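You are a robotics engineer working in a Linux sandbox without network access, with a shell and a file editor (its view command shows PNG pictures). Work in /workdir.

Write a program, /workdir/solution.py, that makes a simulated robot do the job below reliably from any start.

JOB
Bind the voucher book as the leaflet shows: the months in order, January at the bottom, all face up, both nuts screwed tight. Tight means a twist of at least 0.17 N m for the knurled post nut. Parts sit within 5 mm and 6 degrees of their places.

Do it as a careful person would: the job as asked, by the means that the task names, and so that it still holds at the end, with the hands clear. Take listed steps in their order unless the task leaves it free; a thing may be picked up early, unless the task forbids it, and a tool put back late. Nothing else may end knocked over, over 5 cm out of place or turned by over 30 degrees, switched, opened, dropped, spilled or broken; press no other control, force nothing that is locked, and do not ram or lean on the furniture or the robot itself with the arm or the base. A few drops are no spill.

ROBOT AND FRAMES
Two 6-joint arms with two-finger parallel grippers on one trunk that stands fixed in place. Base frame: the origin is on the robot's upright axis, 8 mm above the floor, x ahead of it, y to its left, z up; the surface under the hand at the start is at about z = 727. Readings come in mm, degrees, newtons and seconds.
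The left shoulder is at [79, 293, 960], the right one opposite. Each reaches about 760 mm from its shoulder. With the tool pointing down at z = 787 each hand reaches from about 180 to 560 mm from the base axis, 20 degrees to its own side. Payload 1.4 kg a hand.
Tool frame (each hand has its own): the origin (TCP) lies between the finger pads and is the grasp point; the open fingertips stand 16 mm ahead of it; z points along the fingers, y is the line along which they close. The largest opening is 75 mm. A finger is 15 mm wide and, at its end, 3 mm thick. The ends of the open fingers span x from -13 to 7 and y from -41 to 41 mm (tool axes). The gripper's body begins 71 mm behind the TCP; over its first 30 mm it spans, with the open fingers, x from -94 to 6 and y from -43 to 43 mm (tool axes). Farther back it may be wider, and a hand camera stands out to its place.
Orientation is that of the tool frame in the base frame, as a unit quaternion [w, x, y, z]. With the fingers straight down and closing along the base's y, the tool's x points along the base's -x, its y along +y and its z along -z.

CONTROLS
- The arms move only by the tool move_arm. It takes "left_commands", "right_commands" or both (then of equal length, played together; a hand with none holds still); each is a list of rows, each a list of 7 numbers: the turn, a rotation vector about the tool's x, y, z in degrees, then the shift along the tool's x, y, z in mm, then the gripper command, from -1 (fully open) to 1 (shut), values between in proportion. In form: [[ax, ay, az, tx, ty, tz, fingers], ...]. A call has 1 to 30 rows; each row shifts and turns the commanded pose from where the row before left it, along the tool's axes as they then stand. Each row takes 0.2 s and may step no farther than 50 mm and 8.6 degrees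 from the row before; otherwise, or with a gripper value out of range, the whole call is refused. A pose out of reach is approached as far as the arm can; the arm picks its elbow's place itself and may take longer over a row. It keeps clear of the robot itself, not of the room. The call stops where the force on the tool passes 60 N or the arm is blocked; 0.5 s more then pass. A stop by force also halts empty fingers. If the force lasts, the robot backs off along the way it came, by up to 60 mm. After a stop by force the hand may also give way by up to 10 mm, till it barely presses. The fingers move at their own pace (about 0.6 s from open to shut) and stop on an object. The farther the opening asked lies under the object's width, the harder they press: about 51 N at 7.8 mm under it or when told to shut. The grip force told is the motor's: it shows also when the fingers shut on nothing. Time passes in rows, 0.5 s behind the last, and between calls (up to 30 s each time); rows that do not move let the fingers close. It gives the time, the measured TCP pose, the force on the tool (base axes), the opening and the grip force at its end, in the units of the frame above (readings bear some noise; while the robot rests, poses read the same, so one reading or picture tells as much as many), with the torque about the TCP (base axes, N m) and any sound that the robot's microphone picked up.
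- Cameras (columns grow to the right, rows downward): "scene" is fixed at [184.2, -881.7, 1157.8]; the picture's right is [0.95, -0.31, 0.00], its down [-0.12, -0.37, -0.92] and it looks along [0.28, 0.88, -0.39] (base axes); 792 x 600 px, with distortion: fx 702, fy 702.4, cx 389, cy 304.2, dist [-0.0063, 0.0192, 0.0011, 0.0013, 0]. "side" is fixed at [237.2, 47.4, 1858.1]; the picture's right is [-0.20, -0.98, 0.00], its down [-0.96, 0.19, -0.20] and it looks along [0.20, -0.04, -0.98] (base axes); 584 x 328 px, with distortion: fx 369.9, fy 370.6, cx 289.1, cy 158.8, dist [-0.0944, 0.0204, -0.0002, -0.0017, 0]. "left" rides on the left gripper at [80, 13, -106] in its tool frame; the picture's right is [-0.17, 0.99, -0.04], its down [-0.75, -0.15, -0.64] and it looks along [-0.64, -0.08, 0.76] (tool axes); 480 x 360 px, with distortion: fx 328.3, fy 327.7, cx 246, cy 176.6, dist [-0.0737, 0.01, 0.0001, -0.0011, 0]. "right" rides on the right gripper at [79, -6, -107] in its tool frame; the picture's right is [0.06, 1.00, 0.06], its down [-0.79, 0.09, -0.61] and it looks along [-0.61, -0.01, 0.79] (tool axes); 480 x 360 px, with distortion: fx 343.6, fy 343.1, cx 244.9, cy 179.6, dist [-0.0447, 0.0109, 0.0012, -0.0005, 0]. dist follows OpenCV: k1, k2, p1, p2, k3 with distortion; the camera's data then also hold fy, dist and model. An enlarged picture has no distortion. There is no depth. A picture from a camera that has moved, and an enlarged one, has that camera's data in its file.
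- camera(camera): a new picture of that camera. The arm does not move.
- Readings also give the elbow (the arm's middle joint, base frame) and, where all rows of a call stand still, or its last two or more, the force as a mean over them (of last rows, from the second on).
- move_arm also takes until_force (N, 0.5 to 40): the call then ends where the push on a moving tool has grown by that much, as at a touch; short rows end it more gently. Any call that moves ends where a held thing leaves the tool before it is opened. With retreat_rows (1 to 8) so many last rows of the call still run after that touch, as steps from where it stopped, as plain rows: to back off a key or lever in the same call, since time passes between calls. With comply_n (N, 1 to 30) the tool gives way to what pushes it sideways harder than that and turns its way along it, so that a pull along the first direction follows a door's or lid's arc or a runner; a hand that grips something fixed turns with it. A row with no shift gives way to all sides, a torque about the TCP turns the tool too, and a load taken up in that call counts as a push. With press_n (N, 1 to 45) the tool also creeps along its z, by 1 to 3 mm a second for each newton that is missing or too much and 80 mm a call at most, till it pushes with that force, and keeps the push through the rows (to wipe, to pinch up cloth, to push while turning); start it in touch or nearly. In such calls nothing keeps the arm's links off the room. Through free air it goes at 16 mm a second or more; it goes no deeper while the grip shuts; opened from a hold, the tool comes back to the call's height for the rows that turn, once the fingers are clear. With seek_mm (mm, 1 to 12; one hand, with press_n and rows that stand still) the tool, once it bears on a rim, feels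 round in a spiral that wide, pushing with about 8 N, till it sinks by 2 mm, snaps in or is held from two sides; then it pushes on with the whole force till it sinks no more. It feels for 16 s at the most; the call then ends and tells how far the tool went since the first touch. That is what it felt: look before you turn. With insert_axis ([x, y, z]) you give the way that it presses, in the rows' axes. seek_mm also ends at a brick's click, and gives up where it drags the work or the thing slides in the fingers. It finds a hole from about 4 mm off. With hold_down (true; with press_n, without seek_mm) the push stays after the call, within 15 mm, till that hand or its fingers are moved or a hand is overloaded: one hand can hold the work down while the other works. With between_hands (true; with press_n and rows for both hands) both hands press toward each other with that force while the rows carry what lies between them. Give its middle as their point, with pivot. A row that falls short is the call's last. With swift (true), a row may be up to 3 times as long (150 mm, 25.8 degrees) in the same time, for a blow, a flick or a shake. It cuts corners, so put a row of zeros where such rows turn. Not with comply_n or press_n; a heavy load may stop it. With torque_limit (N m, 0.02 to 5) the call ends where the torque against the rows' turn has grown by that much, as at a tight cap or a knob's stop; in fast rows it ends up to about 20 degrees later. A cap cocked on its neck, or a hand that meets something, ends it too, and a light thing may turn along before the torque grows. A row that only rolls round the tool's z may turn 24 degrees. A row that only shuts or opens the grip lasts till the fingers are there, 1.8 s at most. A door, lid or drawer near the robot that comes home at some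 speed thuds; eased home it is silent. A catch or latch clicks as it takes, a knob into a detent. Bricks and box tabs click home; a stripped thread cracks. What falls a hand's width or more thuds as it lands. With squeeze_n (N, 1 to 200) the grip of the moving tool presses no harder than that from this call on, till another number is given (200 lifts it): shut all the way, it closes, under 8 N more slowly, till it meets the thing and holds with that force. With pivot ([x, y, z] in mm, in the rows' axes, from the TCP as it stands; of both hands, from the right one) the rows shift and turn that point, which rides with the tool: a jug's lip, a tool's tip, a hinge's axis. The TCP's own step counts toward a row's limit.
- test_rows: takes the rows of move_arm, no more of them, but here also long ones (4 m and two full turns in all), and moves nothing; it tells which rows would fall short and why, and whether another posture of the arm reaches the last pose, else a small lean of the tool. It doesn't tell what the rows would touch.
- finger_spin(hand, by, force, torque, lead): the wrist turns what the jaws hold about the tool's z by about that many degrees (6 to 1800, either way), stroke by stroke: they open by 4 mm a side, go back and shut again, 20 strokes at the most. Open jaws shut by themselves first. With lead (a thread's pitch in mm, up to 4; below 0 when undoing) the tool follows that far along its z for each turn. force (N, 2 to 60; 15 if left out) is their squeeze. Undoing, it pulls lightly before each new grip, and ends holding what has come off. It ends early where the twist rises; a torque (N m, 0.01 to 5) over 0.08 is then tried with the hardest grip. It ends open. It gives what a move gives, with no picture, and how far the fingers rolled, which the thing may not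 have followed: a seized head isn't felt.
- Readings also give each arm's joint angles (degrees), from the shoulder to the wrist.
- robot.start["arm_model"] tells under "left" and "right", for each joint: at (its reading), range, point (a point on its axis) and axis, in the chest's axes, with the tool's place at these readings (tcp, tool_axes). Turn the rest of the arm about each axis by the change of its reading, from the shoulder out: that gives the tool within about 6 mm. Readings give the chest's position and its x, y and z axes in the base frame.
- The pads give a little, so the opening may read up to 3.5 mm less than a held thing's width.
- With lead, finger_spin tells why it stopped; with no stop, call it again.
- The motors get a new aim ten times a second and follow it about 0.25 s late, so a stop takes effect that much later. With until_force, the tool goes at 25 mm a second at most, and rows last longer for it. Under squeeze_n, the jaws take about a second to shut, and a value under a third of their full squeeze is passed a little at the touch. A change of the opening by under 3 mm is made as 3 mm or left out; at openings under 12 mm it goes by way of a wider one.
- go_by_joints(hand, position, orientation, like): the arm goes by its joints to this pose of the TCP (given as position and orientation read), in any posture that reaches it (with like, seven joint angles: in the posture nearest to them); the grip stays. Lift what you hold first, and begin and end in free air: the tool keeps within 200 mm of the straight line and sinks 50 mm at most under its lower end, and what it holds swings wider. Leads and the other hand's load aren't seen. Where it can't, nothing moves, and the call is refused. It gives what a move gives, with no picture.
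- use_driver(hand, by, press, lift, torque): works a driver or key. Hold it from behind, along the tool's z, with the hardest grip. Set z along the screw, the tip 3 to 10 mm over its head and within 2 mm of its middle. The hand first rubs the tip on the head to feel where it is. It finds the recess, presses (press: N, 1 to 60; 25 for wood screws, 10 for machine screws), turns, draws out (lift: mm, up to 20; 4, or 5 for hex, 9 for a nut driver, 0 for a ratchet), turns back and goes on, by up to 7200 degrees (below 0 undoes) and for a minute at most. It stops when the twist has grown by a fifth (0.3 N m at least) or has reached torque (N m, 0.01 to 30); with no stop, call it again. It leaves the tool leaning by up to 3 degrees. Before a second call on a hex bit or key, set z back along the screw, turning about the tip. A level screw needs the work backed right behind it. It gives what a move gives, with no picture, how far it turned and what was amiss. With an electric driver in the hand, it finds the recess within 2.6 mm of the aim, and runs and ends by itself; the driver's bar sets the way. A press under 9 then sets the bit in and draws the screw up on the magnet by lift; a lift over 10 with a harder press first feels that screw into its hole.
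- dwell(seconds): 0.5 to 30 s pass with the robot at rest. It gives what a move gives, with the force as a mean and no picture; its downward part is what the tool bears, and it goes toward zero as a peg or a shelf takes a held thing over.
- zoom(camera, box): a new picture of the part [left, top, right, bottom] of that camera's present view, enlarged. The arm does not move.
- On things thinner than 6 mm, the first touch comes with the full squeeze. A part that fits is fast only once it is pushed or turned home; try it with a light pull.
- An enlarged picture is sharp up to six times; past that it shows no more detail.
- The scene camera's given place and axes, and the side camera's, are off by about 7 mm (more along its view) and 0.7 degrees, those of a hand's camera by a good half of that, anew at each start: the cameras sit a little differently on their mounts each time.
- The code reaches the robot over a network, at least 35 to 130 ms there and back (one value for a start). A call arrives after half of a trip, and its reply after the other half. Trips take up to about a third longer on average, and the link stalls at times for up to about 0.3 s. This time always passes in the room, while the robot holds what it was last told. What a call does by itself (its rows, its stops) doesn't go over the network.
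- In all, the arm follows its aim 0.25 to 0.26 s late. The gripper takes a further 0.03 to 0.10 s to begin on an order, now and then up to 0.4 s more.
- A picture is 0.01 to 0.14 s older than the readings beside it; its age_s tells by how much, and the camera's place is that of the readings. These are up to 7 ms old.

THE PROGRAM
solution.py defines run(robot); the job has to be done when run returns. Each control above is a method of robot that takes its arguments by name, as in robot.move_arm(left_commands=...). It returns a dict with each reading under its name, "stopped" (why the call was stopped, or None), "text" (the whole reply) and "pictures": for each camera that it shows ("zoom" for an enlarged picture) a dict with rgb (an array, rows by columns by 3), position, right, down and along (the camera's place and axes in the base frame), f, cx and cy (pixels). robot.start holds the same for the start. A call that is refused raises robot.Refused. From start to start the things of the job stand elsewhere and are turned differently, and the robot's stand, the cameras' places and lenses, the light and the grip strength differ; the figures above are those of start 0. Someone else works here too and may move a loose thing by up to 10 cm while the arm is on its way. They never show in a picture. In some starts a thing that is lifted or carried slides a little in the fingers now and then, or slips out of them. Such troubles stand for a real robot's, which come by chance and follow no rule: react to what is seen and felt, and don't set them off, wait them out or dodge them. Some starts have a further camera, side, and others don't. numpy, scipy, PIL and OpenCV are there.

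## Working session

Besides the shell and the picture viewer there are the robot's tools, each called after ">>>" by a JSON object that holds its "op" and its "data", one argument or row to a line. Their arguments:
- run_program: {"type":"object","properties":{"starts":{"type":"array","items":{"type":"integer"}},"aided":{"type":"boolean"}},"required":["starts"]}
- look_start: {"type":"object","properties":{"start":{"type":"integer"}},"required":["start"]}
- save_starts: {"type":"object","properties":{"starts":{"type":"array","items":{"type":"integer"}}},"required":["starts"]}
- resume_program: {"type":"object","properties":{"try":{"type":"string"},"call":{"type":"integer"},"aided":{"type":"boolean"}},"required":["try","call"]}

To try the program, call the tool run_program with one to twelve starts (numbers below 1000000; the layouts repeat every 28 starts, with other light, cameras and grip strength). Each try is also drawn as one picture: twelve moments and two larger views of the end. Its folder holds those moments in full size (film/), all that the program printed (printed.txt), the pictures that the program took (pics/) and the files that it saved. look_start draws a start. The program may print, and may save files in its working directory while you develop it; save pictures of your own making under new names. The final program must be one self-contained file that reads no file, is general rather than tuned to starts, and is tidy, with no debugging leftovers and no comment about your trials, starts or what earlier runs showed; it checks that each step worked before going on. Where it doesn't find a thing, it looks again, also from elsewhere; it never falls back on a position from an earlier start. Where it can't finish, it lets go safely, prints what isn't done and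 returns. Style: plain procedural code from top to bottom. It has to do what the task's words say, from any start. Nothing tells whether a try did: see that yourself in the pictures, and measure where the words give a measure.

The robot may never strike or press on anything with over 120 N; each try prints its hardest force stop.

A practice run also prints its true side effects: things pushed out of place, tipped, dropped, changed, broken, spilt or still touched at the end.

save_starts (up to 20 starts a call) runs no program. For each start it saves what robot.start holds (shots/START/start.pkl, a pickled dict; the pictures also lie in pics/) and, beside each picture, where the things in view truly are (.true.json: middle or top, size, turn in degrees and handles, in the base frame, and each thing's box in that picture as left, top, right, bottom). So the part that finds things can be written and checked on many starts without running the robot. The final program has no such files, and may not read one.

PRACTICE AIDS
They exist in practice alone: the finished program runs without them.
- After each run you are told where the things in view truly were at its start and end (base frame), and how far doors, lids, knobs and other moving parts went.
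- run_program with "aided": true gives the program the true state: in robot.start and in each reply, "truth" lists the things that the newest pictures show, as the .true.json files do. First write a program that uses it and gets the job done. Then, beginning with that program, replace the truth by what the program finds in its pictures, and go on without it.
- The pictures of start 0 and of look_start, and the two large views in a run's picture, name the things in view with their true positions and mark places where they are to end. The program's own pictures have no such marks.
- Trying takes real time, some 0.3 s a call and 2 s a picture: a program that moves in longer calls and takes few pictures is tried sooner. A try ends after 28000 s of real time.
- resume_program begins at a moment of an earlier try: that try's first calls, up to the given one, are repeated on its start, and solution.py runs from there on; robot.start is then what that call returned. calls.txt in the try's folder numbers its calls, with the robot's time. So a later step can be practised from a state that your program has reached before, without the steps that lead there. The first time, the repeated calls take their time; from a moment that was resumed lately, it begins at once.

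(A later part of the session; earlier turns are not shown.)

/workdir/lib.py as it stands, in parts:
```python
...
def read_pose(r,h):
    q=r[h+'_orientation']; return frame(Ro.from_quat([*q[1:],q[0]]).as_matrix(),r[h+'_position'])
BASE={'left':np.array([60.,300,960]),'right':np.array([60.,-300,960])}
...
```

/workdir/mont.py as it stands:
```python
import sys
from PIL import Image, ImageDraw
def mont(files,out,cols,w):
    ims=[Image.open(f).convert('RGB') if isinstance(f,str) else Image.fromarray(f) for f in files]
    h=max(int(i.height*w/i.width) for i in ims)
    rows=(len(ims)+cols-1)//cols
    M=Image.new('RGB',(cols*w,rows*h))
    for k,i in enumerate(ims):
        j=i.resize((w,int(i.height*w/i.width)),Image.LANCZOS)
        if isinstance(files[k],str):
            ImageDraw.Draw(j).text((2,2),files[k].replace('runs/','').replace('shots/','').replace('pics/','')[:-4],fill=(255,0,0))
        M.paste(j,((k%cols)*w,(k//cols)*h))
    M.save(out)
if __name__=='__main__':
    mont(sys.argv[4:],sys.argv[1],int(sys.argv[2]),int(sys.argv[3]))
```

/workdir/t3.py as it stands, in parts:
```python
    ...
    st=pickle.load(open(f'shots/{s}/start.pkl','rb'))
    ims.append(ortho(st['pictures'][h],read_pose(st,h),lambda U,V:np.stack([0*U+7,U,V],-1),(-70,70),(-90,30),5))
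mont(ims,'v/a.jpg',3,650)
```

```bash
cd /workdir; mkdir -p src; cat > src/a_head.py <<'E'
"""Binds the voucher book: twelve bundles in month order, cover, clamp bar, two nuts.

Units are mm and degrees; poses are 4 x 4 matrices. A part's frame lies in the middle
of its top face, with x along it (toward the tab) and y toward its holes. A "read" pose
of a tool is what the motors tell, a "true" pose is corrected by the calibration.
"""
import itertools
import math

import cv2
import numpy as np
from scipy.optimize import least_squares, linear_sum_assignment
from scipy.spatial.transform import Rotation

HANDS = ("left", "right")
SIDE = {"left": 1, "right": -1}
MONTHS = ("January", "February", "March", "April", "May", "June", "July", "August",
          "September", "October", "November", "December")
UP = np.array([0.0, 0.0, 1.0])

# The parts at their nominal size; the common scale is measured.
SIZE = {"bundle": (125, 56, 8), "cover": (132, 58, 4), "bar": (116, 16, 8),
        "back": (155, 72, 6), "nut": (25, 25, 14), "rack": (102, 115, 12)}
HOLES = {"bundle": [(-40, 18), (40, 18)], "cover": [(-40, 18), (40, 18)],
         "bar": [(-40, 0), (40, 0)], "back": [], "nut": [(0, 0)], "rack": []}
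BORE = 3.8
RAIL_WIDTH = 12
POSTS = np.array([[-40.0, 24.0, 118.0], [40.0, 24.0, 118.0]])
QUARTER_HUES = (222, 140, 52, 342)

# The arm.
UPPER_ARM, FOREARM, WRIST_LINK = 264.0, 252.2, 74.0
WRIST = np.array([-44.0, 0.0, -166.3])
FULL_OPENING = 75.0


# ---------------------------------------------------------------- geometry

def frame(rotation=None, position=(0, 0, 0)):
    pose = np.eye(4)
    if rotation is not None:
        pose[:3, :3] = rotation
    pose[:3, 3] = position
    return pose


def rot(x=0.0, y=0.0, z=0.0):
    return cv2.Rodrigues(np.radians([float(x), float(y), float(z)]))[0]


def rotvec(pose):
    return np.degrees(Rotation.from_matrix(pose[:3, :3]).as_rotvec())


def inv(pose):
    return frame(pose[:3, :3].T, -pose[:3, :3].T @ pose[:3, 3])


def apply(pose, points):
    return np.asarray(points, float) @ pose[:3, :3].T + pose[:3, 3]


def shifted(pose, step):
    return frame(pose[:3, :3], pose[:3, 3] + step)


def norm(vectors):
    return np.linalg.norm(vectors, axis=-1)


def bearing(vector):
    return math.degrees(math.atan2(vector[1], vector[0]))


def wrap(angle):
    return (angle + 180) % 360 - 180


def tilt(pose):
    return math.degrees(math.acos(min(1.0, pose[2, 2])))


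def levelled(pose, z):
    return frame(rot(z=bearing(pose[:3, 0])), (pose[0, 3], pose[1, 3], z))


def corners(kind, scale):
    length, width, _ = SIZE[kind]
    return np.array([[1, 1, 0], [1, -1, 0], [-1, -1, 0], [-1, 1, 0]]) * [length, width, 0] * scale / 2


# ---------------------------------------------------------------- kinematics

def hinge(axis, angle, position=(0, 0, 0)):
    c, s = math.cos(math.radians(angle)), math.sin(math.radians(angle))
    x, y, z = position
    if axis == "z":
        return np.array([[c, -s, 0, x], [s, c, 0, y], [0, 0, 1, z], [0, 0, 0, 1]])
    return np.array([[c, 0, s, x], [0, 1, 0, y], [-s, 0, c, z], [0, 0, 0, 1]])


def links(arm, q):
    """The frames of the six links and of the tool at the joint angles q."""
    steps = (hinge("z", q[0], arm["base"]), hinge("y", -q[1], (20, 0, 0)),
             hinge("y", q[2], (UPPER_ARM, 0, 0)), hinge("y", q[3], (FOREARM, 0, 0)),
             hinge("z", q[4], (WRIST_LINK, 0, 0)), hinge("y", 90) @ hinge("z", q[5]),
             hinge("z", 0, -WRIST))
    return list(itertools.accumulate(steps, np.matmul))


def joints(arm, pose):
    """The joint angles of a read pose, and the mm by which the arm could still stretch."""
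    x, y, z = pose[:3, :3] @ WRIST + pose[:3, 3] - arm["base"]
    azimuth = math.atan2(y, x)
    local = hinge("z", -math.degrees(azimuth)) @ pose
    sideways = math.asin(max(-1.0, min(1.0, local[1, 2])))
    dip = math.atan2(-local[2, 2], local[0, 2])
    out, up = math.hypot(x, y) - 20 - WRIST_LINK * math.cos(dip), z + WRIST_LINK * math.sin(dip)
    span = math.hypot(out, up)
    cosine = (span ** 2 - UPPER_ARM ** 2 - FOREARM ** 2) / (2 * UPPER_ARM * FOREARM)
    bend = math.acos(max(-1.0, min(1.0, cosine)))
    rise = math.atan2(up, out) + math.atan2(FOREARM * math.sin(bend), UPPER_ARM + FOREARM * math.cos(bend))
    across = (-math.sin(dip), 0, -math.cos(dip))
    roll = math.atan2(-local[:3, 1] @ across, local[:3, 0] @ across)
    return np.degrees([azimuth, rise, bend, dip + rise - bend, sideways, roll]), UPPER_ARM + FOREARM - span


def joint_errors(arm, q):
    """Offsets of the joints plus their give under the weight of the arm."""
    chain = links(arm, q)
    loads = [14.4 * apply(chain[1], (132, 0, 0)), 9.6 * apply(chain[2], (125, 0, 25)),
             4.6 * apply(chain[3], (55, 0, 50)), 3.9 * chain[4][:3, 3], 6.9 * apply(chain[6], (-38, 0, -90))]
    torque = np.zeros(6)
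    for j, axis, weight in ((1, -chain[1][:3, 1], 39.4), (2, chain[2][:3, 1], 25.0),
                            (3, chain[3][:3, 1], 15.4), (4, chain[4][:3, 2], 10.8)):
        moment = (sum(loads[j - 1:]) - weight * chain[j][:3, 3]) / 1000
        torque[j] = axis[1] * moment[0] - axis[0] * moment[1]
    return arm["offset"] + arm["give"] * torque


def to_true(arm, read):
    q = joints(arm, read)[0]
    return links(arm, q + joint_errors(arm, q))[6] @ inv(links(arm, q)[6]) @ read @ arm["flange"]


def to_read(arm, true):
    goal = joints(arm, true @ inv(arm["flange"]))[0]
    q = goal - joint_errors(arm, goal)
    return links(arm, goal - joint_errors(arm, q))[6]


def slack(arm, true):
    """How far (mm or degrees) a true pose lies inside the reach and the joints' ranges."""
    q, stretch = joints(arm, true @ inv(arm["flange"]))
    if stretch <= 0:
        return stretch - 2
    q = q - arm["usual_error"]
    return min(stretch - 2, q[2] - 9, 140 - q[2], 100 - q[3], 86 - abs(q[4]), 116.5 - abs(q[5]), q[1] + 25)


E
cat > src/b_motion.py <<'E'
# ---------------------------------------------------------------- moving

def read_pose(reply, hand):
    s, x, y, z = reply[hand + "_orientation"]
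    return frame(Rotation.from_quat([x, y, z, s]).as_matrix(), reply[hand + "_position"])


def here(w, hand):
    return to_true(w[hand], read_pose(w["reply"], hand))


def aimed(w, hand):
    return to_true(w[hand], w[hand]["aim"])


def opening(w, hand):
    return w["reply"][hand + "_opening"]


def tool_pose(position, heading, pitch=0.0, lean=0.0):
    """Fingers down, tool x toward heading; pitch tips the fingers toward tool x, lean sideways."""
    return frame(rot(z=heading) @ rot(x=180 + lean) @ rot(y=pitch), position)


def line(start, end, step=40.0):
    turn, shift = rotvec(inv(start) @ end), end[:3, 3] - start[:3, 3]
    count = max(1, math.ceil(norm(shift) / step), math.ceil(norm(turn) / 7))
    return [frame(start[:3, :3] @ rot(*turn * k / count), start[:3, 3] + shift * k / count)
            for k in range(1, count + 1)]


def swing(arm, start, end, step=35.0):
    """True poses from start to end with all joints turning evenly."""
    first, last = (joints(arm, pose @ inv(arm["flange"]))[0] for pose in (start, end))
    count = len(line(start, end, step))
    while True:
        poses = [links(arm, first + (last - first) * k / count)[6] @ arm["flange"] for k in range(count + 1)]
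        if all(len(line(a, b, step)) == 1 for a, b in zip(poses, poses[1:])):
            return poses[1:]
        count += 1 + count // 6


def follow(w, hand, poses, gap=None, **options):
    """Leads the tool through true poses, with the fingers told to stand gap mm apart."""
    arm = w[hand]
    if gap is not None:
        arm["gap"] = gap
    aims = [arm["aim"]]
    for pose in poses:
        aims += line(aims[-1], to_read(arm, pose), 48)
    for first in range(0, len(aims) - 1, 30):
        chunk = aims[first:first + 31]
        steps = [inv(a) @ b for a, b in zip(chunk, chunk[1:])]
        rows = [[*rotvec(s).tolist(), *s[:3, 3].tolist(), float(1 - 2 * arm["gap"] / FULL_OPENING)] for s in steps]
        w["reply"] = w["robot"].move_arm(**{hand + "_commands": rows}, **options)
        arm["aim"] = chunk[-1]
        if w["reply"]["stopped"]:
            arm["aim"] = read_pose(w["reply"], hand)
            return False
    return True


def straight(w, hand, goal, step=30.0, gap=None, **options):
    return follow(w, hand, line(aimed(w, hand), goal, step), gap, **options)


E
cat > src/c_vision.py <<'E'
# ---------------------------------------------------------------- pictures

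def given_camera(picture):
    axes = np.array([picture["right"], picture["down"], picture["along"]]).T
    return frame(Rotation.from_matrix(axes).as_matrix(), picture["position"])


def pixels(picture, points):
    """Projects points that are given in the camera's frame."""
    depth = np.maximum(points[..., 2], 1.0)
    x, y = points[..., 0] / depth, points[..., 1] / depth
    k1, k2, p1, p2, k3 = picture.get("dist", np.zeros(5))
    rr = np.minimum(x * x + y * y, 2.0)
    gain = 1 + rr * (k1 + rr * (k2 + rr * k3)) + np.clip(2 * (p1 * y + p2 * x), -0.1, 0.1)
    return np.stack([picture["f"] * (x * gain + p2 * rr) + picture["cx"],
                     picture.get("fy", picture["f"]) * (y * gain + p1 * rr) + picture["cy"]], -1)


def project(picture, points):
    return pixels(picture, apply(inv(picture["camera"]), points))


def sample(image, places):
    flat = np.clip(places, -9, 9999).astype(np.float32).reshape(len(places), -1, 2)
    values = cv2.remap(image, flat, None, cv2.INTER_LINEAR, borderMode=cv2.BORDER_REPLICATE)
    return values.reshape(places.shape[:-1] + image.shape[2:])


def free_view(picture, mount, gap):
    """1 where a hand's picture isn't covered by its own gripper."""
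    hidden = np.zeros(picture["rgb"].shape[:2], np.uint8)
    finger = np.array([(7, 0, 16), (7, 2, 16), (-5, 0, 16), (7, 0, -62), (7, 19, -48), (7, 20, -62),
                       (-60, 0, -36), (-94, 20, -45)])
    solids = [(finger + (0, gap / 2, 0)) * (1, side, 1) for side in (-1, 1)]
    solids.append(list(itertools.product((6, -94), (-60, 60), (-64, -85))))
    for solid in solids:
        hull = cv2.convexHull(pixels(picture, apply(inv(mount), solid)).round().astype(np.int32))
        cv2.fillConvexPoly(hidden, hull, 1)
    hidden = cv2.dilate(hidden, np.ones((2 * round(picture["f"] / 110) + 1,) * 2, np.uint8))
    hidden[:3] = hidden[-3:] = hidden[:, :3] = hidden[:, -3:] = 1
    return (1 - hidden).astype(np.float32)


def register(w, picture):
    """Gives a hand's picture its calibrated camera pose and its mask."""
    arm = w[picture["hand"]]
    picture["tool"] = to_true(arm, picture["read"])
    picture["camera"] = picture["tool"] @ arm["mount"]
    picture["free"] = free_view(picture, arm["mount"], picture["gap"])
    return picture


def snap(w, hand, box=None):
    if box is None:
        picture = dict(w["robot"].camera(camera=hand)["pictures"][hand])
    else:
        picture = dict(w["robot"].zoom(camera=hand, box=[int(edge) for edge in box])["pictures"]["zoom"])
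    picture.update(hand=hand, gap=opening(w, hand), read=given_camera(picture) @ inv(w[hand]["given_mount"]),
                   tone=np.log(picture["rgb"].astype(np.float32) + 40) * 1.15)
    return register(w, picture)


def colours(pictures, pose, points):
    """The mean colour at points of a part over the pictures that show them, else NaN."""
    total, count = 0.0, 0.0
    for picture in pictures:
        places = project(picture, apply(pose, points))
        weight = (sample(picture["free"], places) > 0.99)[:, None] / norm(picture["camera"][:3, 3] - pose[:3, 3]) ** 4
        total, count = total + weight * sample(picture["rgb"], places), count + weight
    return total / np.where(count > 0, count, np.nan)


def patch(pictures, pose, scale, xs, ys):
    """The colours seen over a rectangle of a part's top face."""
    points = [(x, y, 0) for x in np.linspace(*xs, 12) for y in np.linspace(*ys, 5)]
    values = colours(pictures, pose, np.array(points) * scale)
    values = values[~np.isnan(values[:, 0])]
    return values if len(values) >= 20 else None


# ---------------------------------------------------------------- finding parts by their outlines

def outline(kind, step=3.0):
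    """Points on the edges of a top face, their outward normals, and the edge (0 to 3) or ring they lie on."""
    a, b = SIZE[kind][0] / 2, SIZE[kind][1] / 2
    boxes, rings = [(0, a)], [(centre, BORE, -1) for centre in HOLES[kind]]
    if kind == "nut":
        boxes, rings = [], [((0, 0), 3.2, -1), ((0, 0), 11.8, 1)]
    if kind == "rack":
        boxes = [(side * (a - RAIL_WIDTH / 2), RAIL_WIDTH / 2) for side in (-1, 1)]
    rows = []
    for middle, a in boxes:
        for group, (nx, ny) in enumerate(((1, 0), (-1, 0), (0, 1), (0, -1))):
            half = (b if nx else a) - 2.5
            rows += [(middle + nx * a + ny * t, ny * b + nx * t, nx, ny, group)
                     for t in np.linspace(-half, half, int(2 * half / step) + 2)]
    for group, ((x, y), radius, sense) in enumerate(rings, 4):
        for t in np.linspace(0, 2 * np.pi, max(16, int(9 * radius / step)), endpoint=False):
            c, s = math.cos(t), math.sin(t)
            rows.append((x + radius * c, y + radius * s, sense * c, sense * s, group))
    rows = np.array(rows)
    return np.pad(rows[:, :2], ((0, 0), (0, 1))), np.pad(rows[:, 2:4], ((0, 0), (0, 1))), rows[:, 4].astype(int)


def edge_map(pictures, grid):
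    """Edge directions (as doubled angles) that the pictures show on a level grid."""
    total, count = np.zeros(grid.shape[:2] + (2,), np.float32), np.full(grid.shape[:2], 1e-6, np.float32)
    for picture in pictures:
        coarse = grid[::4, ::4]
        places = project(picture, coarse).astype(np.float32)
        near = ((200 / norm(coarse - picture["camera"][:3, 3])) ** 4).astype(np.float32)
        rows, columns = np.indices(grid.shape[:2], np.float32) / 4
        places, near = (cv2.remap(m, columns, rows, cv2.INTER_LINEAR) for m in (places, near))
        weight = cv2.erode(sample(picture["free"], places), np.ones((5, 5))) * near
        if not weight.any():
            continue
        top = cv2.GaussianBlur(sample(picture["tone"], places), (0, 0), 0.8)
        gx, gy = cv2.Sobel(top, -1, 1, 0, scale=1 / 8), cv2.Sobel(top, -1, 0, 1, scale=1 / 8)
        xx, yy, xy = (cv2.transform(m, np.ones((1, 3))) for m in (gx * gx, gy * gy, gx * gy))
        total += np.stack([xx - yy, 2 * xy], -1) * (weight / (xx + yy + 0.035 ** 2))[..., None]
        count += weight
    return cv2.GaussianBlur(total / count[..., None], (0, 0), 0.8)


def search(pictures, kind, scale, centre, reach, yaws=None, most=3):
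    """Level poses round centre at which the outline matches best, as (score, pose)."""
    cell = 1.0 if kind == "nut" else 2.0
    if yaws is None:
        yaws = {"nut": [0], "bundle": range(0, 360, 3), "cover": range(0, 360, 3)}.get(kind, range(-180, 0, 3))
    half = int(math.hypot(*SIZE[kind][:2]) * scale / 2 / cell) + 2
    nx, ny = half + (np.broadcast_to(reach, 2) / cell).astype(int)
    xs, ys = (np.arange(-2 * n, 2 * n + 1) * cell / 2 for n in (nx, ny))
    grid = np.stack(np.broadcast_arrays(xs[None, :], ys[:, None], 0.0), -1) + centre
    edges = np.ascontiguousarray(edge_map(pictures, grid)[::2, ::2])
    points, normals, groups = outline(kind, cell / 2)
    weights = 1 / np.sqrt(np.bincount(groups)[groups])
    best = np.full((2 * (ny - half) + 1, 2 * (nx - half) + 1), -1, np.float32)
    best_yaw = np.zeros_like(best)
    for yaw in yaws:
        at = (points @ rot(z=yaw).T * scale / cell + half).round().astype(int)
        u, v, _ = rot(z=yaw) @ normals.T
        template = np.zeros((2 * half + 1, 2 * half + 1, 2), np.float32)
        np.add.at(template, (at[:, 1], at[:, 0]), np.stack([u * u - v * v, 2 * u * v], -1) * weights[:, None])
        score = cv2.matchTemplate(edges, template, cv2.TM_CCORR) / np.float32(weights.sum())
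        best_yaw[score > best] = yaw
        best = np.maximum(best, score)
    found = []
    while len(found) < most and best.max() > 0.2:
        i, j = np.unravel_index(best.argmax(), best.shape)
        found.append((float(best[i, j]), frame(rot(z=best_yaw[i, j]), grid[2 * (i + half), 2 * (j + half)])))
        cv2.circle(best, (int(j), int(i)), int(max(SIZE[kind][1] * 0.7, 12) / cell), 0, -1)
    return found


def edge_offsets(picture, pose, kind, scale, span):
    """For each outline point: pixels to the nearest edge, their change with the pose, and weights."""
    points, normals, groups = outline(kind)
    points = points * scale
    view = inv(picture["camera"]) @ pose
    at = pixels(picture, apply(view, points))
    seen = sample(picture["free"], at) > 0.99
    if seen.sum() < 8:
        return None

    def moved(step):
        return pixels(picture, apply(view, points + step)) - at

    along = moved(0.1 * np.cross(UP, normals))
    along /= norm(along)[:, None] + 1e-9
    across = np.stack([along[:, 1], -along[:, 0]], -1)
    per_mm = picture["f"] / max(view[2, 3], 30)
    width = 0.6 * span * max(per_mm, 1)
    steps = np.linspace(-2.5, 2.5, 41) * max(width, 1.2)
    taps = np.where(groups < 4, 1, 0.3)[:, None, None] * np.linspace(-per_mm, per_mm, 5)[:, None] * along[:, None]
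    places = (at[:, None] + steps[:, None] * across[:, None])[:, :, None] + taps[:, None]
    profile = cv2.GaussianBlur(sample(picture["tone"], places).mean(2), (21, 1), 0.6 / (steps[1] - steps[0]))
    slope = norm(np.gradient(profile, steps, axis=1))
    inner = slope[:, 1:-1]
    peaks = (inner >= slope[:, :-2]) & (inner > slope[:, 2:])
    k = (peaks * inner / (inner + 0.15) * np.exp(-0.5 * (steps[1:-1] / (1.5 * width)) ** 2)).argmax(1)
    before, peak, after = (slope[np.arange(len(k)), k + n] for n in range(3))
    offset = steps[k + 1] + (steps[1] - steps[0]) * np.clip((after - before) / (4 * peak - 2 * before - 2 * after + 1e-9), -1, 1)
    # A side face that is too narrow to resolve draws the edge toward its middle.
    wall = (moved(-UP * SIZE[kind][2] * scale) * across).sum(1) * (((inv(view)[:3, 3] - points) * normals).sum(1) > 0)
    narrow = np.abs(wall) < 2.5
    strength = seen * peaks[np.arange(len(k)), k] * peak ** 2 / (peak ** 2 + 0.03 ** 2)
    motions = [np.radians(np.cross(axis, points)) for axis in np.eye(3)] + list(np.eye(3))
    change = np.stack([(moved(0.01 * motion) * across).sum(1) * 100 for motion in motions], 1)
    return {"offset": offset - 0.4 * wall * narrow, "change": change, "strength": strength, "seen": seen,
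            "weight": strength / np.where(narrow, 1 + wall ** 2, 1.5), "group": groups,
            "width": np.full(len(k), width), "near": np.full(len(k), max(0.8, 0.5 * per_mm))}


def fit(pictures, kind, scale, start, tip=1.0, rise=2.0):
    """Moves a pose onto the edges in the pictures; tip and rise say how far it may tilt and leave its height."""
    pose, hold = start, 1 / np.array([tip, tip, 20, 30, 30, rise], float) ** 2
    loose = 1.0 if len(pictures) == 1 else 1.8
    for span in (4, 3, 2, 1.5 * loose, loose, loose):
        views = [view for view in (edge_offsets(p, pose, kind, scale, span) for p in pictures) if view]
        if not views:
            return {"pose": start, "score": 0.0, "seen": 0.0, "groups": np.zeros(6)}
        e = {key: np.concatenate([view[key] for view in views]) for key in views[0]}
        back = inv(pose) @ start
        step = np.zeros(6)
        for _ in range(4):
            weight = e["weight"] / (1 + ((e["offset"] - e["change"] @ step) / (0.7 * e["width"])) ** 2) ** 2
            step = np.linalg.solve(e["change"].T @ (e["change"] * weight[:, None]) + np.diag(hold),
                                   e["change"].T @ (weight * e["offset"]) + hold * np.r_[rotvec(back), back[:3, 3]])
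        pose = pose @ frame(rot(*step[:3]), step[3:])
    good = e["strength"] * (np.abs(e["offset"] - e["change"] @ step) < loose * e["near"])
    return {"pose": pose, "score": good.sum() / e["seen"].sum(), "seen": np.any([v["seen"] for v in views], 0).mean(),
            "groups": np.bincount(e["group"], good, 6) / np.maximum(np.bincount(e["group"], e["seen"], 6), 1)}


def print_contrast(pictures, pose, scale):
    """How much darker the month's name is than the blank band between the holes."""
    name, blank = patch(pictures, pose, scale, (-54, -28), (-6, 8)), patch(pictures, pose, scale, (-32, 20), (14, 24))
    return 0.0 if name is None or blank is None else 1 - name.mean() / (blank.mean() + 1)


def month_costs(pictures, pose, scale):
    """How badly a bundle matches each month: the colour tells the quarter, the tab's place the month in it."""
    face = patch(pictures, pose, scale, (36, 58), (-6, 11))
    tabs = [patch(pictures, pose, scale, (65.5, 71), (y - 4, y + 4)) for y in (-18, 0, 18)]
    if face is None or any(tab is None for tab in tabs):
        return np.full(12, 3.0)
    face, tabs = np.log(np.median(face, 0) + 10), np.log(np.array([np.median(tab, 0) for tab in tabs]) + 10)
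    to_chroma = np.array([[1, -0.5, -0.5], [0, 0.866, -0.866]])
    costs = []
    for hue, place in itertools.product(QUARTER_HUES, range(3)):
        bare = np.delete(tabs, place, 0)
        tab, unlike = to_chroma @ (tabs[place] - bare.mean(0)), norm(to_chroma @ (bare[0] - bare[1]))
        off_hue = abs(wrap(bearing(to_chroma @ (tabs[place] + face)) - hue))
        costs.append(off_hue / 40 + min(2.0, (unlike + 0.05) / (norm(tab) + 0.01)))
    return np.array(costs)


E
cat > src/d_survey.py <<'E'
# ---------------------------------------------------------------- calibration

def begin(robot):
    """The state of the job: the arms' calibration and aims, the table, and where the parts are."""
    w = {"robot": robot, "reply": robot.start, "table": robot.start["chest position"][2] - 225, "scale": 1.0,
         "parts": {}, "bound": []}
    for hand in HANDS:
        read = read_pose(robot.start, hand)
        mount = inv(read) @ given_camera(robot.start["pictures"][hand])
        x, y, _ = robot.start["arm_model"][hand]["point"][0]
        w[hand] = {"base": np.array([x, y, round(robot.start["chest position"][2])]), "aim": read,
                   "gap": FULL_OPENING, "given_mount": mount, "mount": mount, "flange": np.eye(4),
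                   "offset": np.zeros(6), "give": np.zeros(6), "usual_error": np.zeros(6), "load": None,
                   "lens": robot.start["pictures"][hand]}
    return w


def park_pose(w, hand):
    return tool_pose((280, SIDE[hand] * 410, w["table"] + 230), 180 + SIDE[hand] * 20)


def survey_poses(w, hand, nudge=0.0):
    """High poses, clear of the posts, from which a hand's camera covers its side of the table."""
    views = ((330, 470, 215, 75, 20), (470, 450, 190, 95, 25), (420, 330, 230, 150, 0), (490, 400, 185, 200, -12),
             (500, 270, 185, 175, -12), (480, 140, 185, 155, -12), (400, 60, 200, 150, 5), (480, 90, 190, 255, 20),
             (360, 60, 225, 245, 30), (290, 210, 205, 275, 25), (430, 230, 175, 280, 30), (560, 190, 195, 275, 20),
             (540, 360, 200, 285, 15), (380, 430, 215, 300, 15))
    return [tool_pose((x - abs(nudge), SIDE[hand] * (y + nudge), w["table"] + z), SIDE[hand] * heading, pitch)
            for x, y, z, heading, pitch in views]


def find_mount(arm, pictures):
    """Corrects the camera's place on the hand from where it sees the open fingertips."""
    grey = np.mean([picture["rgb"].max(2) for picture in pictures], 0).astype(np.float32)
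    mount, tips = arm["given_mount"], []
    ys, zs = np.meshgrid(np.arange(22, 56, 0.2), np.arange(-12, 36, 0.2))
    for side in (-1, 1):
        plane = np.stack([np.full_like(ys, 7), side * ys, zs], -1)
        view = sample(grey, pixels(pictures[0], apply(inv(mount), plane)))
        dark = view < (np.percentile(view, 3) + np.percentile(view, 60)) / 2
        _, labels, stats, _ = cv2.connectedComponentsWithStats(dark.astype(np.uint8))
        finger = labels == 1 + (stats[1:, cv2.CC_STAT_AREA] * (stats[1:, cv2.CC_STAT_TOP] == 0)).argmax()
        end = zs[finger].max()
        tips.append(np.array([7, side * ys[finger & (zs > end - 2)].mean(), end]))
    stretch = (pictures[0]["gap"] + 1.2) / norm(tips[1] - tips[0])
    return frame(mount[:3, :3], (7, 0, 15.3) - stretch * (np.mean(tips, 0) - mount[:3, 3]))


def whole_bundles(w, picture, starts, tip, rise):
    """The bundles that one picture shows in full, as (picture, pose in the camera's frame at nominal size)."""
    found = []
    for scale, start in starts:
        result = fit([picture], "bundle", scale, start, tip, rise)
        if result["score"] > 0.75 and result["seen"] > 0.85 and print_contrast([picture], result["pose"], scale) > 0.25:
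            view = inv(picture["camera"]) @ result["pose"]
            view[:3, 3] /= scale
            if all(norm(view[:3, 3] - other[:3, 3]) > 40 for _, other in found):
                found.append((picture, view))
    return found


def first_sightings(w, picture):
    """Looks for bundles of unknown size below an uncalibrated camera."""
    below = picture["camera"][:3, 3] + 60 * picture["camera"][:3, 2]
    below[2] = w["table"] + 8
    matches = [(score, scale, pose) for scale in (0.88, 0.94, 1.0, 1.06, 1.12)
               for score, pose in search([picture], "bundle", scale, below, 170, range(0, 180, 4))]
    matches.sort(key=lambda match: -match[0])
    starts = [(scale, pose @ frame(rot(z=turn))) for _, scale, pose in matches[:6] for turn in (0, 180)]
    return whole_bundles(w, picture, starts, 6, 25)


def calibrate(w, sightings):
    """Fits the joints' errors, the table's height and the parts' scale to bundles seen from many poses."""
    spots, owners = [], []
    for picture, view in sightings:
        pose = picture["camera"] @ view
        eye, ray = picture["camera"][:3, 3], pose[:3, 3] - picture["camera"][:3, 3]
        spot = np.r_[(eye + ray * (w["table"] + 8 - eye[2]) / ray[2])[:2], bearing(pose[:3, 0])]
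        same = [k for k, other in enumerate(spots) if norm(other[:2] - spot[:2]) < 45 and abs(wrap(other[2] - spot[2])) < 12]
        owners.append(same[0] if same else len(spots))
        if not same:
            spots.append(spot)
    shape = corners("bundle", 1)
    rays = np.array([apply(view, shape) for _, view in sightings])
    rays /= norm(rays)[..., None]
    spread = np.array(([0.5, 1.5, 1.5, 2.5, 2.5, 2.5] + [0.05, 0.06, 0.5, 0.5] + [0.7] * 3 + [1.5] * 3) * 2 + [15, 0.08])
    first_table, cameras = w["table"], {}

    def adopt(x):
        for hand, part in zip(HANDS, (x[:16], x[16:32])):
            w[hand].update(offset=part[:6], give=np.r_[0, part[6:10], 0], flange=frame(rot(*part[10:13]), part[13:]))
        w["table"], w["scale"] = first_table + x[32], 1 + x[33]

    def misfit(x):
        adopt(x)
        key = x[:32].tobytes()
        if key not in cameras:
            cameras[key] = np.array([to_true(w[p["hand"]], p["read"]) @ w[p["hand"]]["mount"] for p, _ in sightings])
        places = np.array([apply(hinge("z", yaw, (px, py, w["table"] + 8 * w["scale"])), shape * w["scale"])
                           for px, py, yaw in x[34:].reshape(-1, 3)])
        seen = (places[owners] - cameras[key][:, None, :3, 3]) @ cameras[key][:, :3, :3]
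        error = (seen / norm(seen)[..., None] - rays) * 330
        common = error.mean(1, keepdims=True)
        return np.r_[((error - common) / 0.3).ravel(), (common / 0.6).ravel(), x[:34] / spread]

    x = np.r_[np.zeros(34), np.ravel(spots)]
    for loss in ("soft_l1", "cauchy"):
        x = least_squares(misfit, x, loss=loss, f_scale=3, x_scale=np.r_[spread, np.full(3 * len(spots), 5)], max_nfev=25).x
    adopt(x)
    for hand in HANDS:
        w[hand]["usual_error"] = joint_errors(w[hand], np.array([0, 30, 45, 60, 0, 0]))
    return [hinge("z", yaw, (px, py, w["table"] + 8 * w["scale"])) for px, py, yaw in x[34:].reshape(-1, 3)], misfit(x)


E
cat > dev.py <<'E'
import pickle,glob,json,time,sys,os,re
import numpy as np, cv2
np.set_printoptions(precision=2,suppress=True,linewidth=200)
def source(): return ''.join(open(f).read() for f in sorted(glob.glob('/workdir/src/*.py'))).rstrip()+'\n'
import types
m=types.ModuleType('m'); open('/workdir/main.py','w').write(source()); exec(compile(source(),'/workdir/main.py','exec'),m.__dict__); sys.modules['m']=m
from mont import mont
def things(L):
    T={}
    for t in L:
        n=t['name'].split()[0].capitalize() if 'bundle' in t['name'] else t['name'].split()[-1]
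        b='bundle' in t['name']
        c=np.array([*t['centre'][:2],t['foot_top_z'][1] if n!='back' else t['foot_top_z'][0]+6])-b*m.rot(z=t['yaw'])@[6,0,0]
        T[n]=m.frame(m.rot(z=t['yaw']),c)
        if n=='back': T['scale']=(t['size'][0]+t['size'][2])/279; T['table']=t['foot_top_z'][0]
    return T
def truth(s): return things([t for f in glob.glob(f'/workdir/shots/{s}/pics/*.true.json') for t in json.load(open(f))['things']])
def draw(p,items=(),k=1):
    im=cv2.resize(p['rgb'],None,fx=k,fy=k,interpolation=cv2.INTER_CUBIC)
    for kind,scale,T,col in items:
        P=m.outline(kind)[0]*scale if isinstance(kind,str) else np.array(kind,float)*scale
        for u in m.project(p,m.apply(T,P)): cv2.circle(im,tuple(((np.clip((u+.5)*k-.5,-99,9999))*16).round().astype(int).tolist()),12,col,-1,cv2.LINE_AA,4)
    return im
def ortho(pics,T,xr,yr,k=1):
    U,V=np.meshgrid(np.arange(xr[0],xr[1],1/k),-np.arange(-yr[1],-yr[0],1/k)); G=m.apply(T,np.stack([U,V,0*U],-1));a=0;b=1e-30
    for p in pics:
        uv=m.project(p,G);wt=(m.sample(p['free'],uv)/m.norm(G-p['camera'][:3,3])**8)[...,None];a=a+wt*m.sample(p['rgb'],uv);b=b+wt
    return (a/b).astype(np.uint8)
def slim(p): return {k:v for k,v in p.items() if k not in('tone','free')}
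def fat(p,w=None):
    p['tone']=np.log(p['rgb'].astype(np.float32)+40)*1.15
    if w: m.register(w,p)
    return p
class Fake:
    def __init__(s,st): s.start=st
E
cat > t9.py <<'E'
from dev import *
from m import *
w=begin(Fake(pickle.load(open('shots/0/start.pkl','rb'))))
for h in HANDS:
    P=[w[h]['aim'],park_pose(w,h)]+survey_poses(w,h)+[park_pose(w,h)]
    print(np.abs(links(w[h],joints(w[h],P[4])[0])[6]-P[4]).max())
    print([round(slack(w[h],p)) for p in P]);print([round(min(x[2,3] for x in swing(w[h],a,b))-735) for a,b in zip(P,P[1:])],[len(swing(w[h],a,b)) for a,b in zip(P,P[1:])])
E
python3 t9.py
```

```text
1.1368683772161603e-13
[16, 14, -7, 20, 7, 23, 23, 21, -8, 11, 17, 24, 24, 4, 0, 17, 14]
[213, 215, 190, 193, 185, 185, 185, 188, 190, 201, 205, 175, 182, 196, 208, 216] [10, 22, 5, 9, 8, 4, 4, 4, 16, 4, 6, 5, 6, 5, 6, 15]
1.1368683772161603e-13
[15, 14, -7, 20, 7, 23, 23, 21, -8, 11, 17, 24, 24, 4, 0, 17, 14]
[212, 215, 190, 193, 185, 185, 185, 188, 190, 201, 205, 175, 182, 196, 208, 216] [12, 22, 5, 9, 8, 4, 4, 4, 16, 4, 6, 5, 6, 5, 6, 15]
```

```bash
cd /workdir && ls && cat src/a_head.py src/b_motion.py
```

```text
__pycache__
dev.py
lib.py
main.py
mont.py
obs5.pkl
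pics
runs
shots
solution.py
src
start0
t1.py
t2.py
t3.py
t4.py
t5.py
t6.py
t7.py
t8.py
t9.py
v
vis.py
"""Binds the voucher book: twelve bundles in month order, cover, clamp bar, two nuts.

Units are mm and degrees; poses are 4 x 4 matrices. A part's frame lies in the middle
of its top face, with x along it (toward the tab) and y toward its holes. A "read" pose
of a tool is what the motors tell, a "true" pose is corrected by the calibration.
"""
import itertools
import math

import cv2
import numpy as np
from scipy.optimize import least_squares, linear_sum_assignment
from scipy.spatial.transform import Rotation

HANDS = ("left", "right")
SIDE = {"left": 1, "right": -1}
MONTHS = ("January", "February", "March", "April", "May", "June", "July", "August",
          "September", "October", "November", "December")
UP = np.array([0.0, 0.0, 1.0])

# The parts at their nominal size; the common scale is measured.
SIZE = {"bundle": (125, 56, 8), "cover": (132, 58, 4), "bar": (116, 16, 8),
        "back": (155, 72, 6), "nut": (25, 25, 14), "rack": (102, 115, 12)}
HOLES = {"bundle": [(-40, 18), (40, 18)], "cover": [(-40, 18), (40, 18)],
         "bar": [(-40, 0), (40, 0)], "back": [], "nut": [(0, 0)], "rack": []}
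BORE = 3.8
RAIL_WIDTH = 12
POSTS = np.array([[-40.0, 24.0, 118.0], [40.0, 24.0, 118.0]])
QUARTER_HUES = (222, 140, 52, 342)

# The arm.
UPPER_ARM, FOREARM, WRIST_LINK = 264.0, 252.2, 74.0
WRIST = np.array([-44.0, 0.0, -166.3])
FULL_OPENING = 75.0


# ---------------------------------------------------------------- geometry

def frame(rotation=None, position=(0, 0, 0)):
    pose = np.eye(4)
    if rotation is not None:
        pose[:3, :3] = rotation
    pose[:3, 3] = position
    return pose


def rot(x=0.0, y=0.0, z=0.0):
    return cv2.Rodrigues(np.radians([float(x), float(y), float(z)]))[0]


def rotvec(pose):
    return np.degrees(Rotation.from_matrix(pose[:3, :3]).as_rotvec())


def inv(pose):
    return frame(pose[:3, :3].T, -pose[:3, :3].T @ pose[:3, 3])


def apply(pose, points):
    return np.asarray(points, float) @ pose[:3, :3].T + pose[:3, 3]


def shifted(pose, step):
    return frame(pose[:3, :3], pose[:3, 3] + step)


def norm(vectors):
    return np.linalg.norm(vectors, axis=-1)


def bearing(vector):
    return math.degrees(math.atan2(vector[1], vector[0]))


def wrap(angle):
    return (angle + 180) % 360 - 180


def tilt(pose):
    return math.degrees(math.acos(min(1.0, pose[2, 2])))


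def levelled(pose, z):
    return frame(rot(z=bearing(pose[:3, 0])), (pose[0, 3], pose[1, 3], z))


def corners(kind, scale):
    length, width, _ = SIZE[kind]
    return np.array([[1, 1, 0], [1, -1, 0], [-1, -1, 0], [-1, 1, 0]]) * [length, width, 0] * scale / 2


# ---------------------------------------------------------------- kinematics

def hinge(axis, angle, position=(0, 0, 0)):
    c, s = math.cos(math.radians(angle)), math.sin(math.radians(angle))
    x, y, z = position
    if axis == "z":
        return np.array([[c, -s, 0, x], [s, c, 0, y], [0, 0, 1, z], [0, 0, 0, 1]])
    return np.array([[c, 0, s, x], [0, 1, 0, y], [-s, 0, c, z], [0, 0, 0, 1]])


def links(arm, q):
    """The frames of the six links and of the tool at the joint angles q."""
    steps = (hinge("z", q[0], arm["base"]), hinge("y", -q[1], (20, 0, 0)),
             hinge("y", q[2], (UPPER_ARM, 0, 0)), hinge("y", q[3], (FOREARM, 0, 0)),
             hinge("z", q[4], (WRIST_LINK, 0, 0)), hinge("y", 90) @ hinge("z", q[5]),
             hinge("z", 0, -WRIST))
    return list(itertools.accumulate(steps, np.matmul))


def joints(arm, pose):
    """The joint angles of a read pose, and the mm by which the arm could still stretch."""
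    x, y, z = pose[:3, :3] @ WRIST + pose[:3, 3] - arm["base"]
    azimuth = math.atan2(y, x)
    local = hinge("z", -math.degrees(azimuth)) @ pose
    sideways = math.asin(max(-1.0, min(1.0, local[1, 2])))
    dip = math.atan2(-local[2, 2], local[0, 2])
    out, up = math.hypot(x, y) - 20 - WRIST_LINK * math.cos(dip), z + WRIST_LINK * math.sin(dip)
    span = math.hypot(out, up)
    cosine = (span ** 2 - UPPER_ARM ** 2 - FOREARM ** 2) / (2 * UPPER_ARM * FOREARM)
    bend = math.acos(max(-1.0, min(1.0, cosine)))
    rise = math.atan2(up, out) + math.atan2(FOREARM * math.sin(bend), UPPER_ARM + FOREARM * math.cos(bend))
    across = (-math.sin(dip), 0, -math.cos(dip))
    roll = math.atan2(-local[:3, 1] @ across, local[:3, 0] @ across)
    return np.degrees([azimuth, rise, bend, dip + rise - bend, sideways, roll]), UPPER_ARM + FOREARM - span


def joint_errors(arm, q):
    """Offsets of the joints plus their give under the weight of the arm."""
    chain = links(arm, q)
    loads = [14.4 * apply(chain[1], (132, 0, 0)), 9.6 * apply(chain[2], (125, 0, 25)),
             4.6 * apply(chain[3], (55, 0, 50)), 3.9 * chain[4][:3, 3], 6.9 * apply(chain[6], (-38, 0, -90))]
    torque = np.zeros(6)
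    for j, axis, weight in ((1, -chain[1][:3, 1], 39.4), (2, chain[2][:3, 1], 25.0),
                            (3, chain[3][:3, 1], 15.4), (4, chain[4][:3, 2], 10.8)):
        moment = (sum(loads[j - 1:]) - weight * chain[j][:3, 3]) / 1000
        torque[j] = axis[1] * moment[0] - axis[0] * moment[1]
    return arm["offset"] + arm["give"] * torque


def to_true(arm, read):
    q = joints(arm, read)[0]
    return links(arm, q + joint_errors(arm, q))[6] @ inv(links(arm, q)[6]) @ read @ arm["flange"]


def to_read(arm, true):
    goal = joints(arm, true @ inv(arm["flange"]))[0]
    q = goal - joint_errors(arm, goal)
    return links(arm, goal - joint_errors(arm, q))[6]


def slack(arm, true):
    """How far (mm or degrees) a true pose lies inside the reach and the joints' ranges."""
    q, stretch = joints(arm, true @ inv(arm["flange"]))
    if stretch <= 0:
        return stretch - 2
    q = q - arm["usual_error"]
    return min(stretch - 2, q[2] - 9, 140 - q[2], 100 - q[3], 86 - abs(q[4]), 116.5 - abs(q[5]), q[1] + 25)


# ---------------------------------------------------------------- moving

def read_pose(reply, hand):
    s, x, y, z = reply[hand + "_orientation"]
    return frame(Rotation.from_quat([x, y, z, s]).as_matrix(), reply[hand + "_position"])


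def here(w, hand):
    return to_true(w[hand], read_pose(w["reply"], hand))


def aimed(w, hand):
    return to_true(w[hand], w[hand]["aim"])


def opening(w, hand):
    return w["reply"][hand + "_opening"]


def tool_pose(position, heading, pitch=0.0, lean=0.0):
    """Fingers down, tool x toward heading; pitch tips the fingers toward tool x, lean sideways."""
    return frame(rot(z=heading) @ rot(x=180 + lean) @ rot(y=pitch), position)


def line(start, end, step=40.0):
    turn, shift = rotvec(inv(start) @ end), end[:3, 3] - start[:3, 3]
    count = max(1, math.ceil(norm(shift) / step), math.ceil(norm(turn) / 7))
    return [frame(start[:3, :3] @ rot(*turn * k / count), start[:3, 3] + shift * k / count)
            for k in range(1, count + 1)]


def swing(arm, start, end, step=35.0):
    """True poses from start to end with all joints turning evenly."""
    first, last = (joints(arm, pose @ inv(arm["flange"]))[0] for pose in (start, end))
    count = len(line(start, end, step))
    while True:
        poses = [links(arm, first + (last - first) * k / count)[6] @ arm["flange"] for k in range(count + 1)]
        if all(len(line(a, b, step)) == 1 for a, b in zip(poses, poses[1:])):
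            return poses[1:]
        count += 1 + count // 6


def follow(w, hand, poses, gap=None, **options):
    """Leads the tool through true poses, with the fingers told to stand gap mm apart."""
    arm = w[hand]
    if gap is not None:
        arm["gap"] = gap
    aims = [arm["aim"]]
    for pose in poses:
        aims += line(aims[-1], to_read(arm, pose), 48)
    for first in range(0, len(aims) - 1, 30):
        chunk = aims[first:first + 31]
        steps = [inv(a) @ b for a, b in zip(chunk, chunk[1:])]
        rows = [[*rotvec(s).tolist(), *s[:3, 3].tolist(), float(1 - 2 * arm["gap"] / FULL_OPENING)] for s in steps]
        w["reply"] = w["robot"].move_arm(**{hand + "_commands": rows}, **options)
        arm["aim"] = chunk[-1]
        if w["reply"]["stopped"]:
            arm["aim"] = read_pose(w["reply"], hand)
            return False
    return True


def straight(w, hand, goal, step=30.0, gap=None, **options):
    return follow(w, hand, line(aimed(w, hand), goal, step), gap, **options)
```

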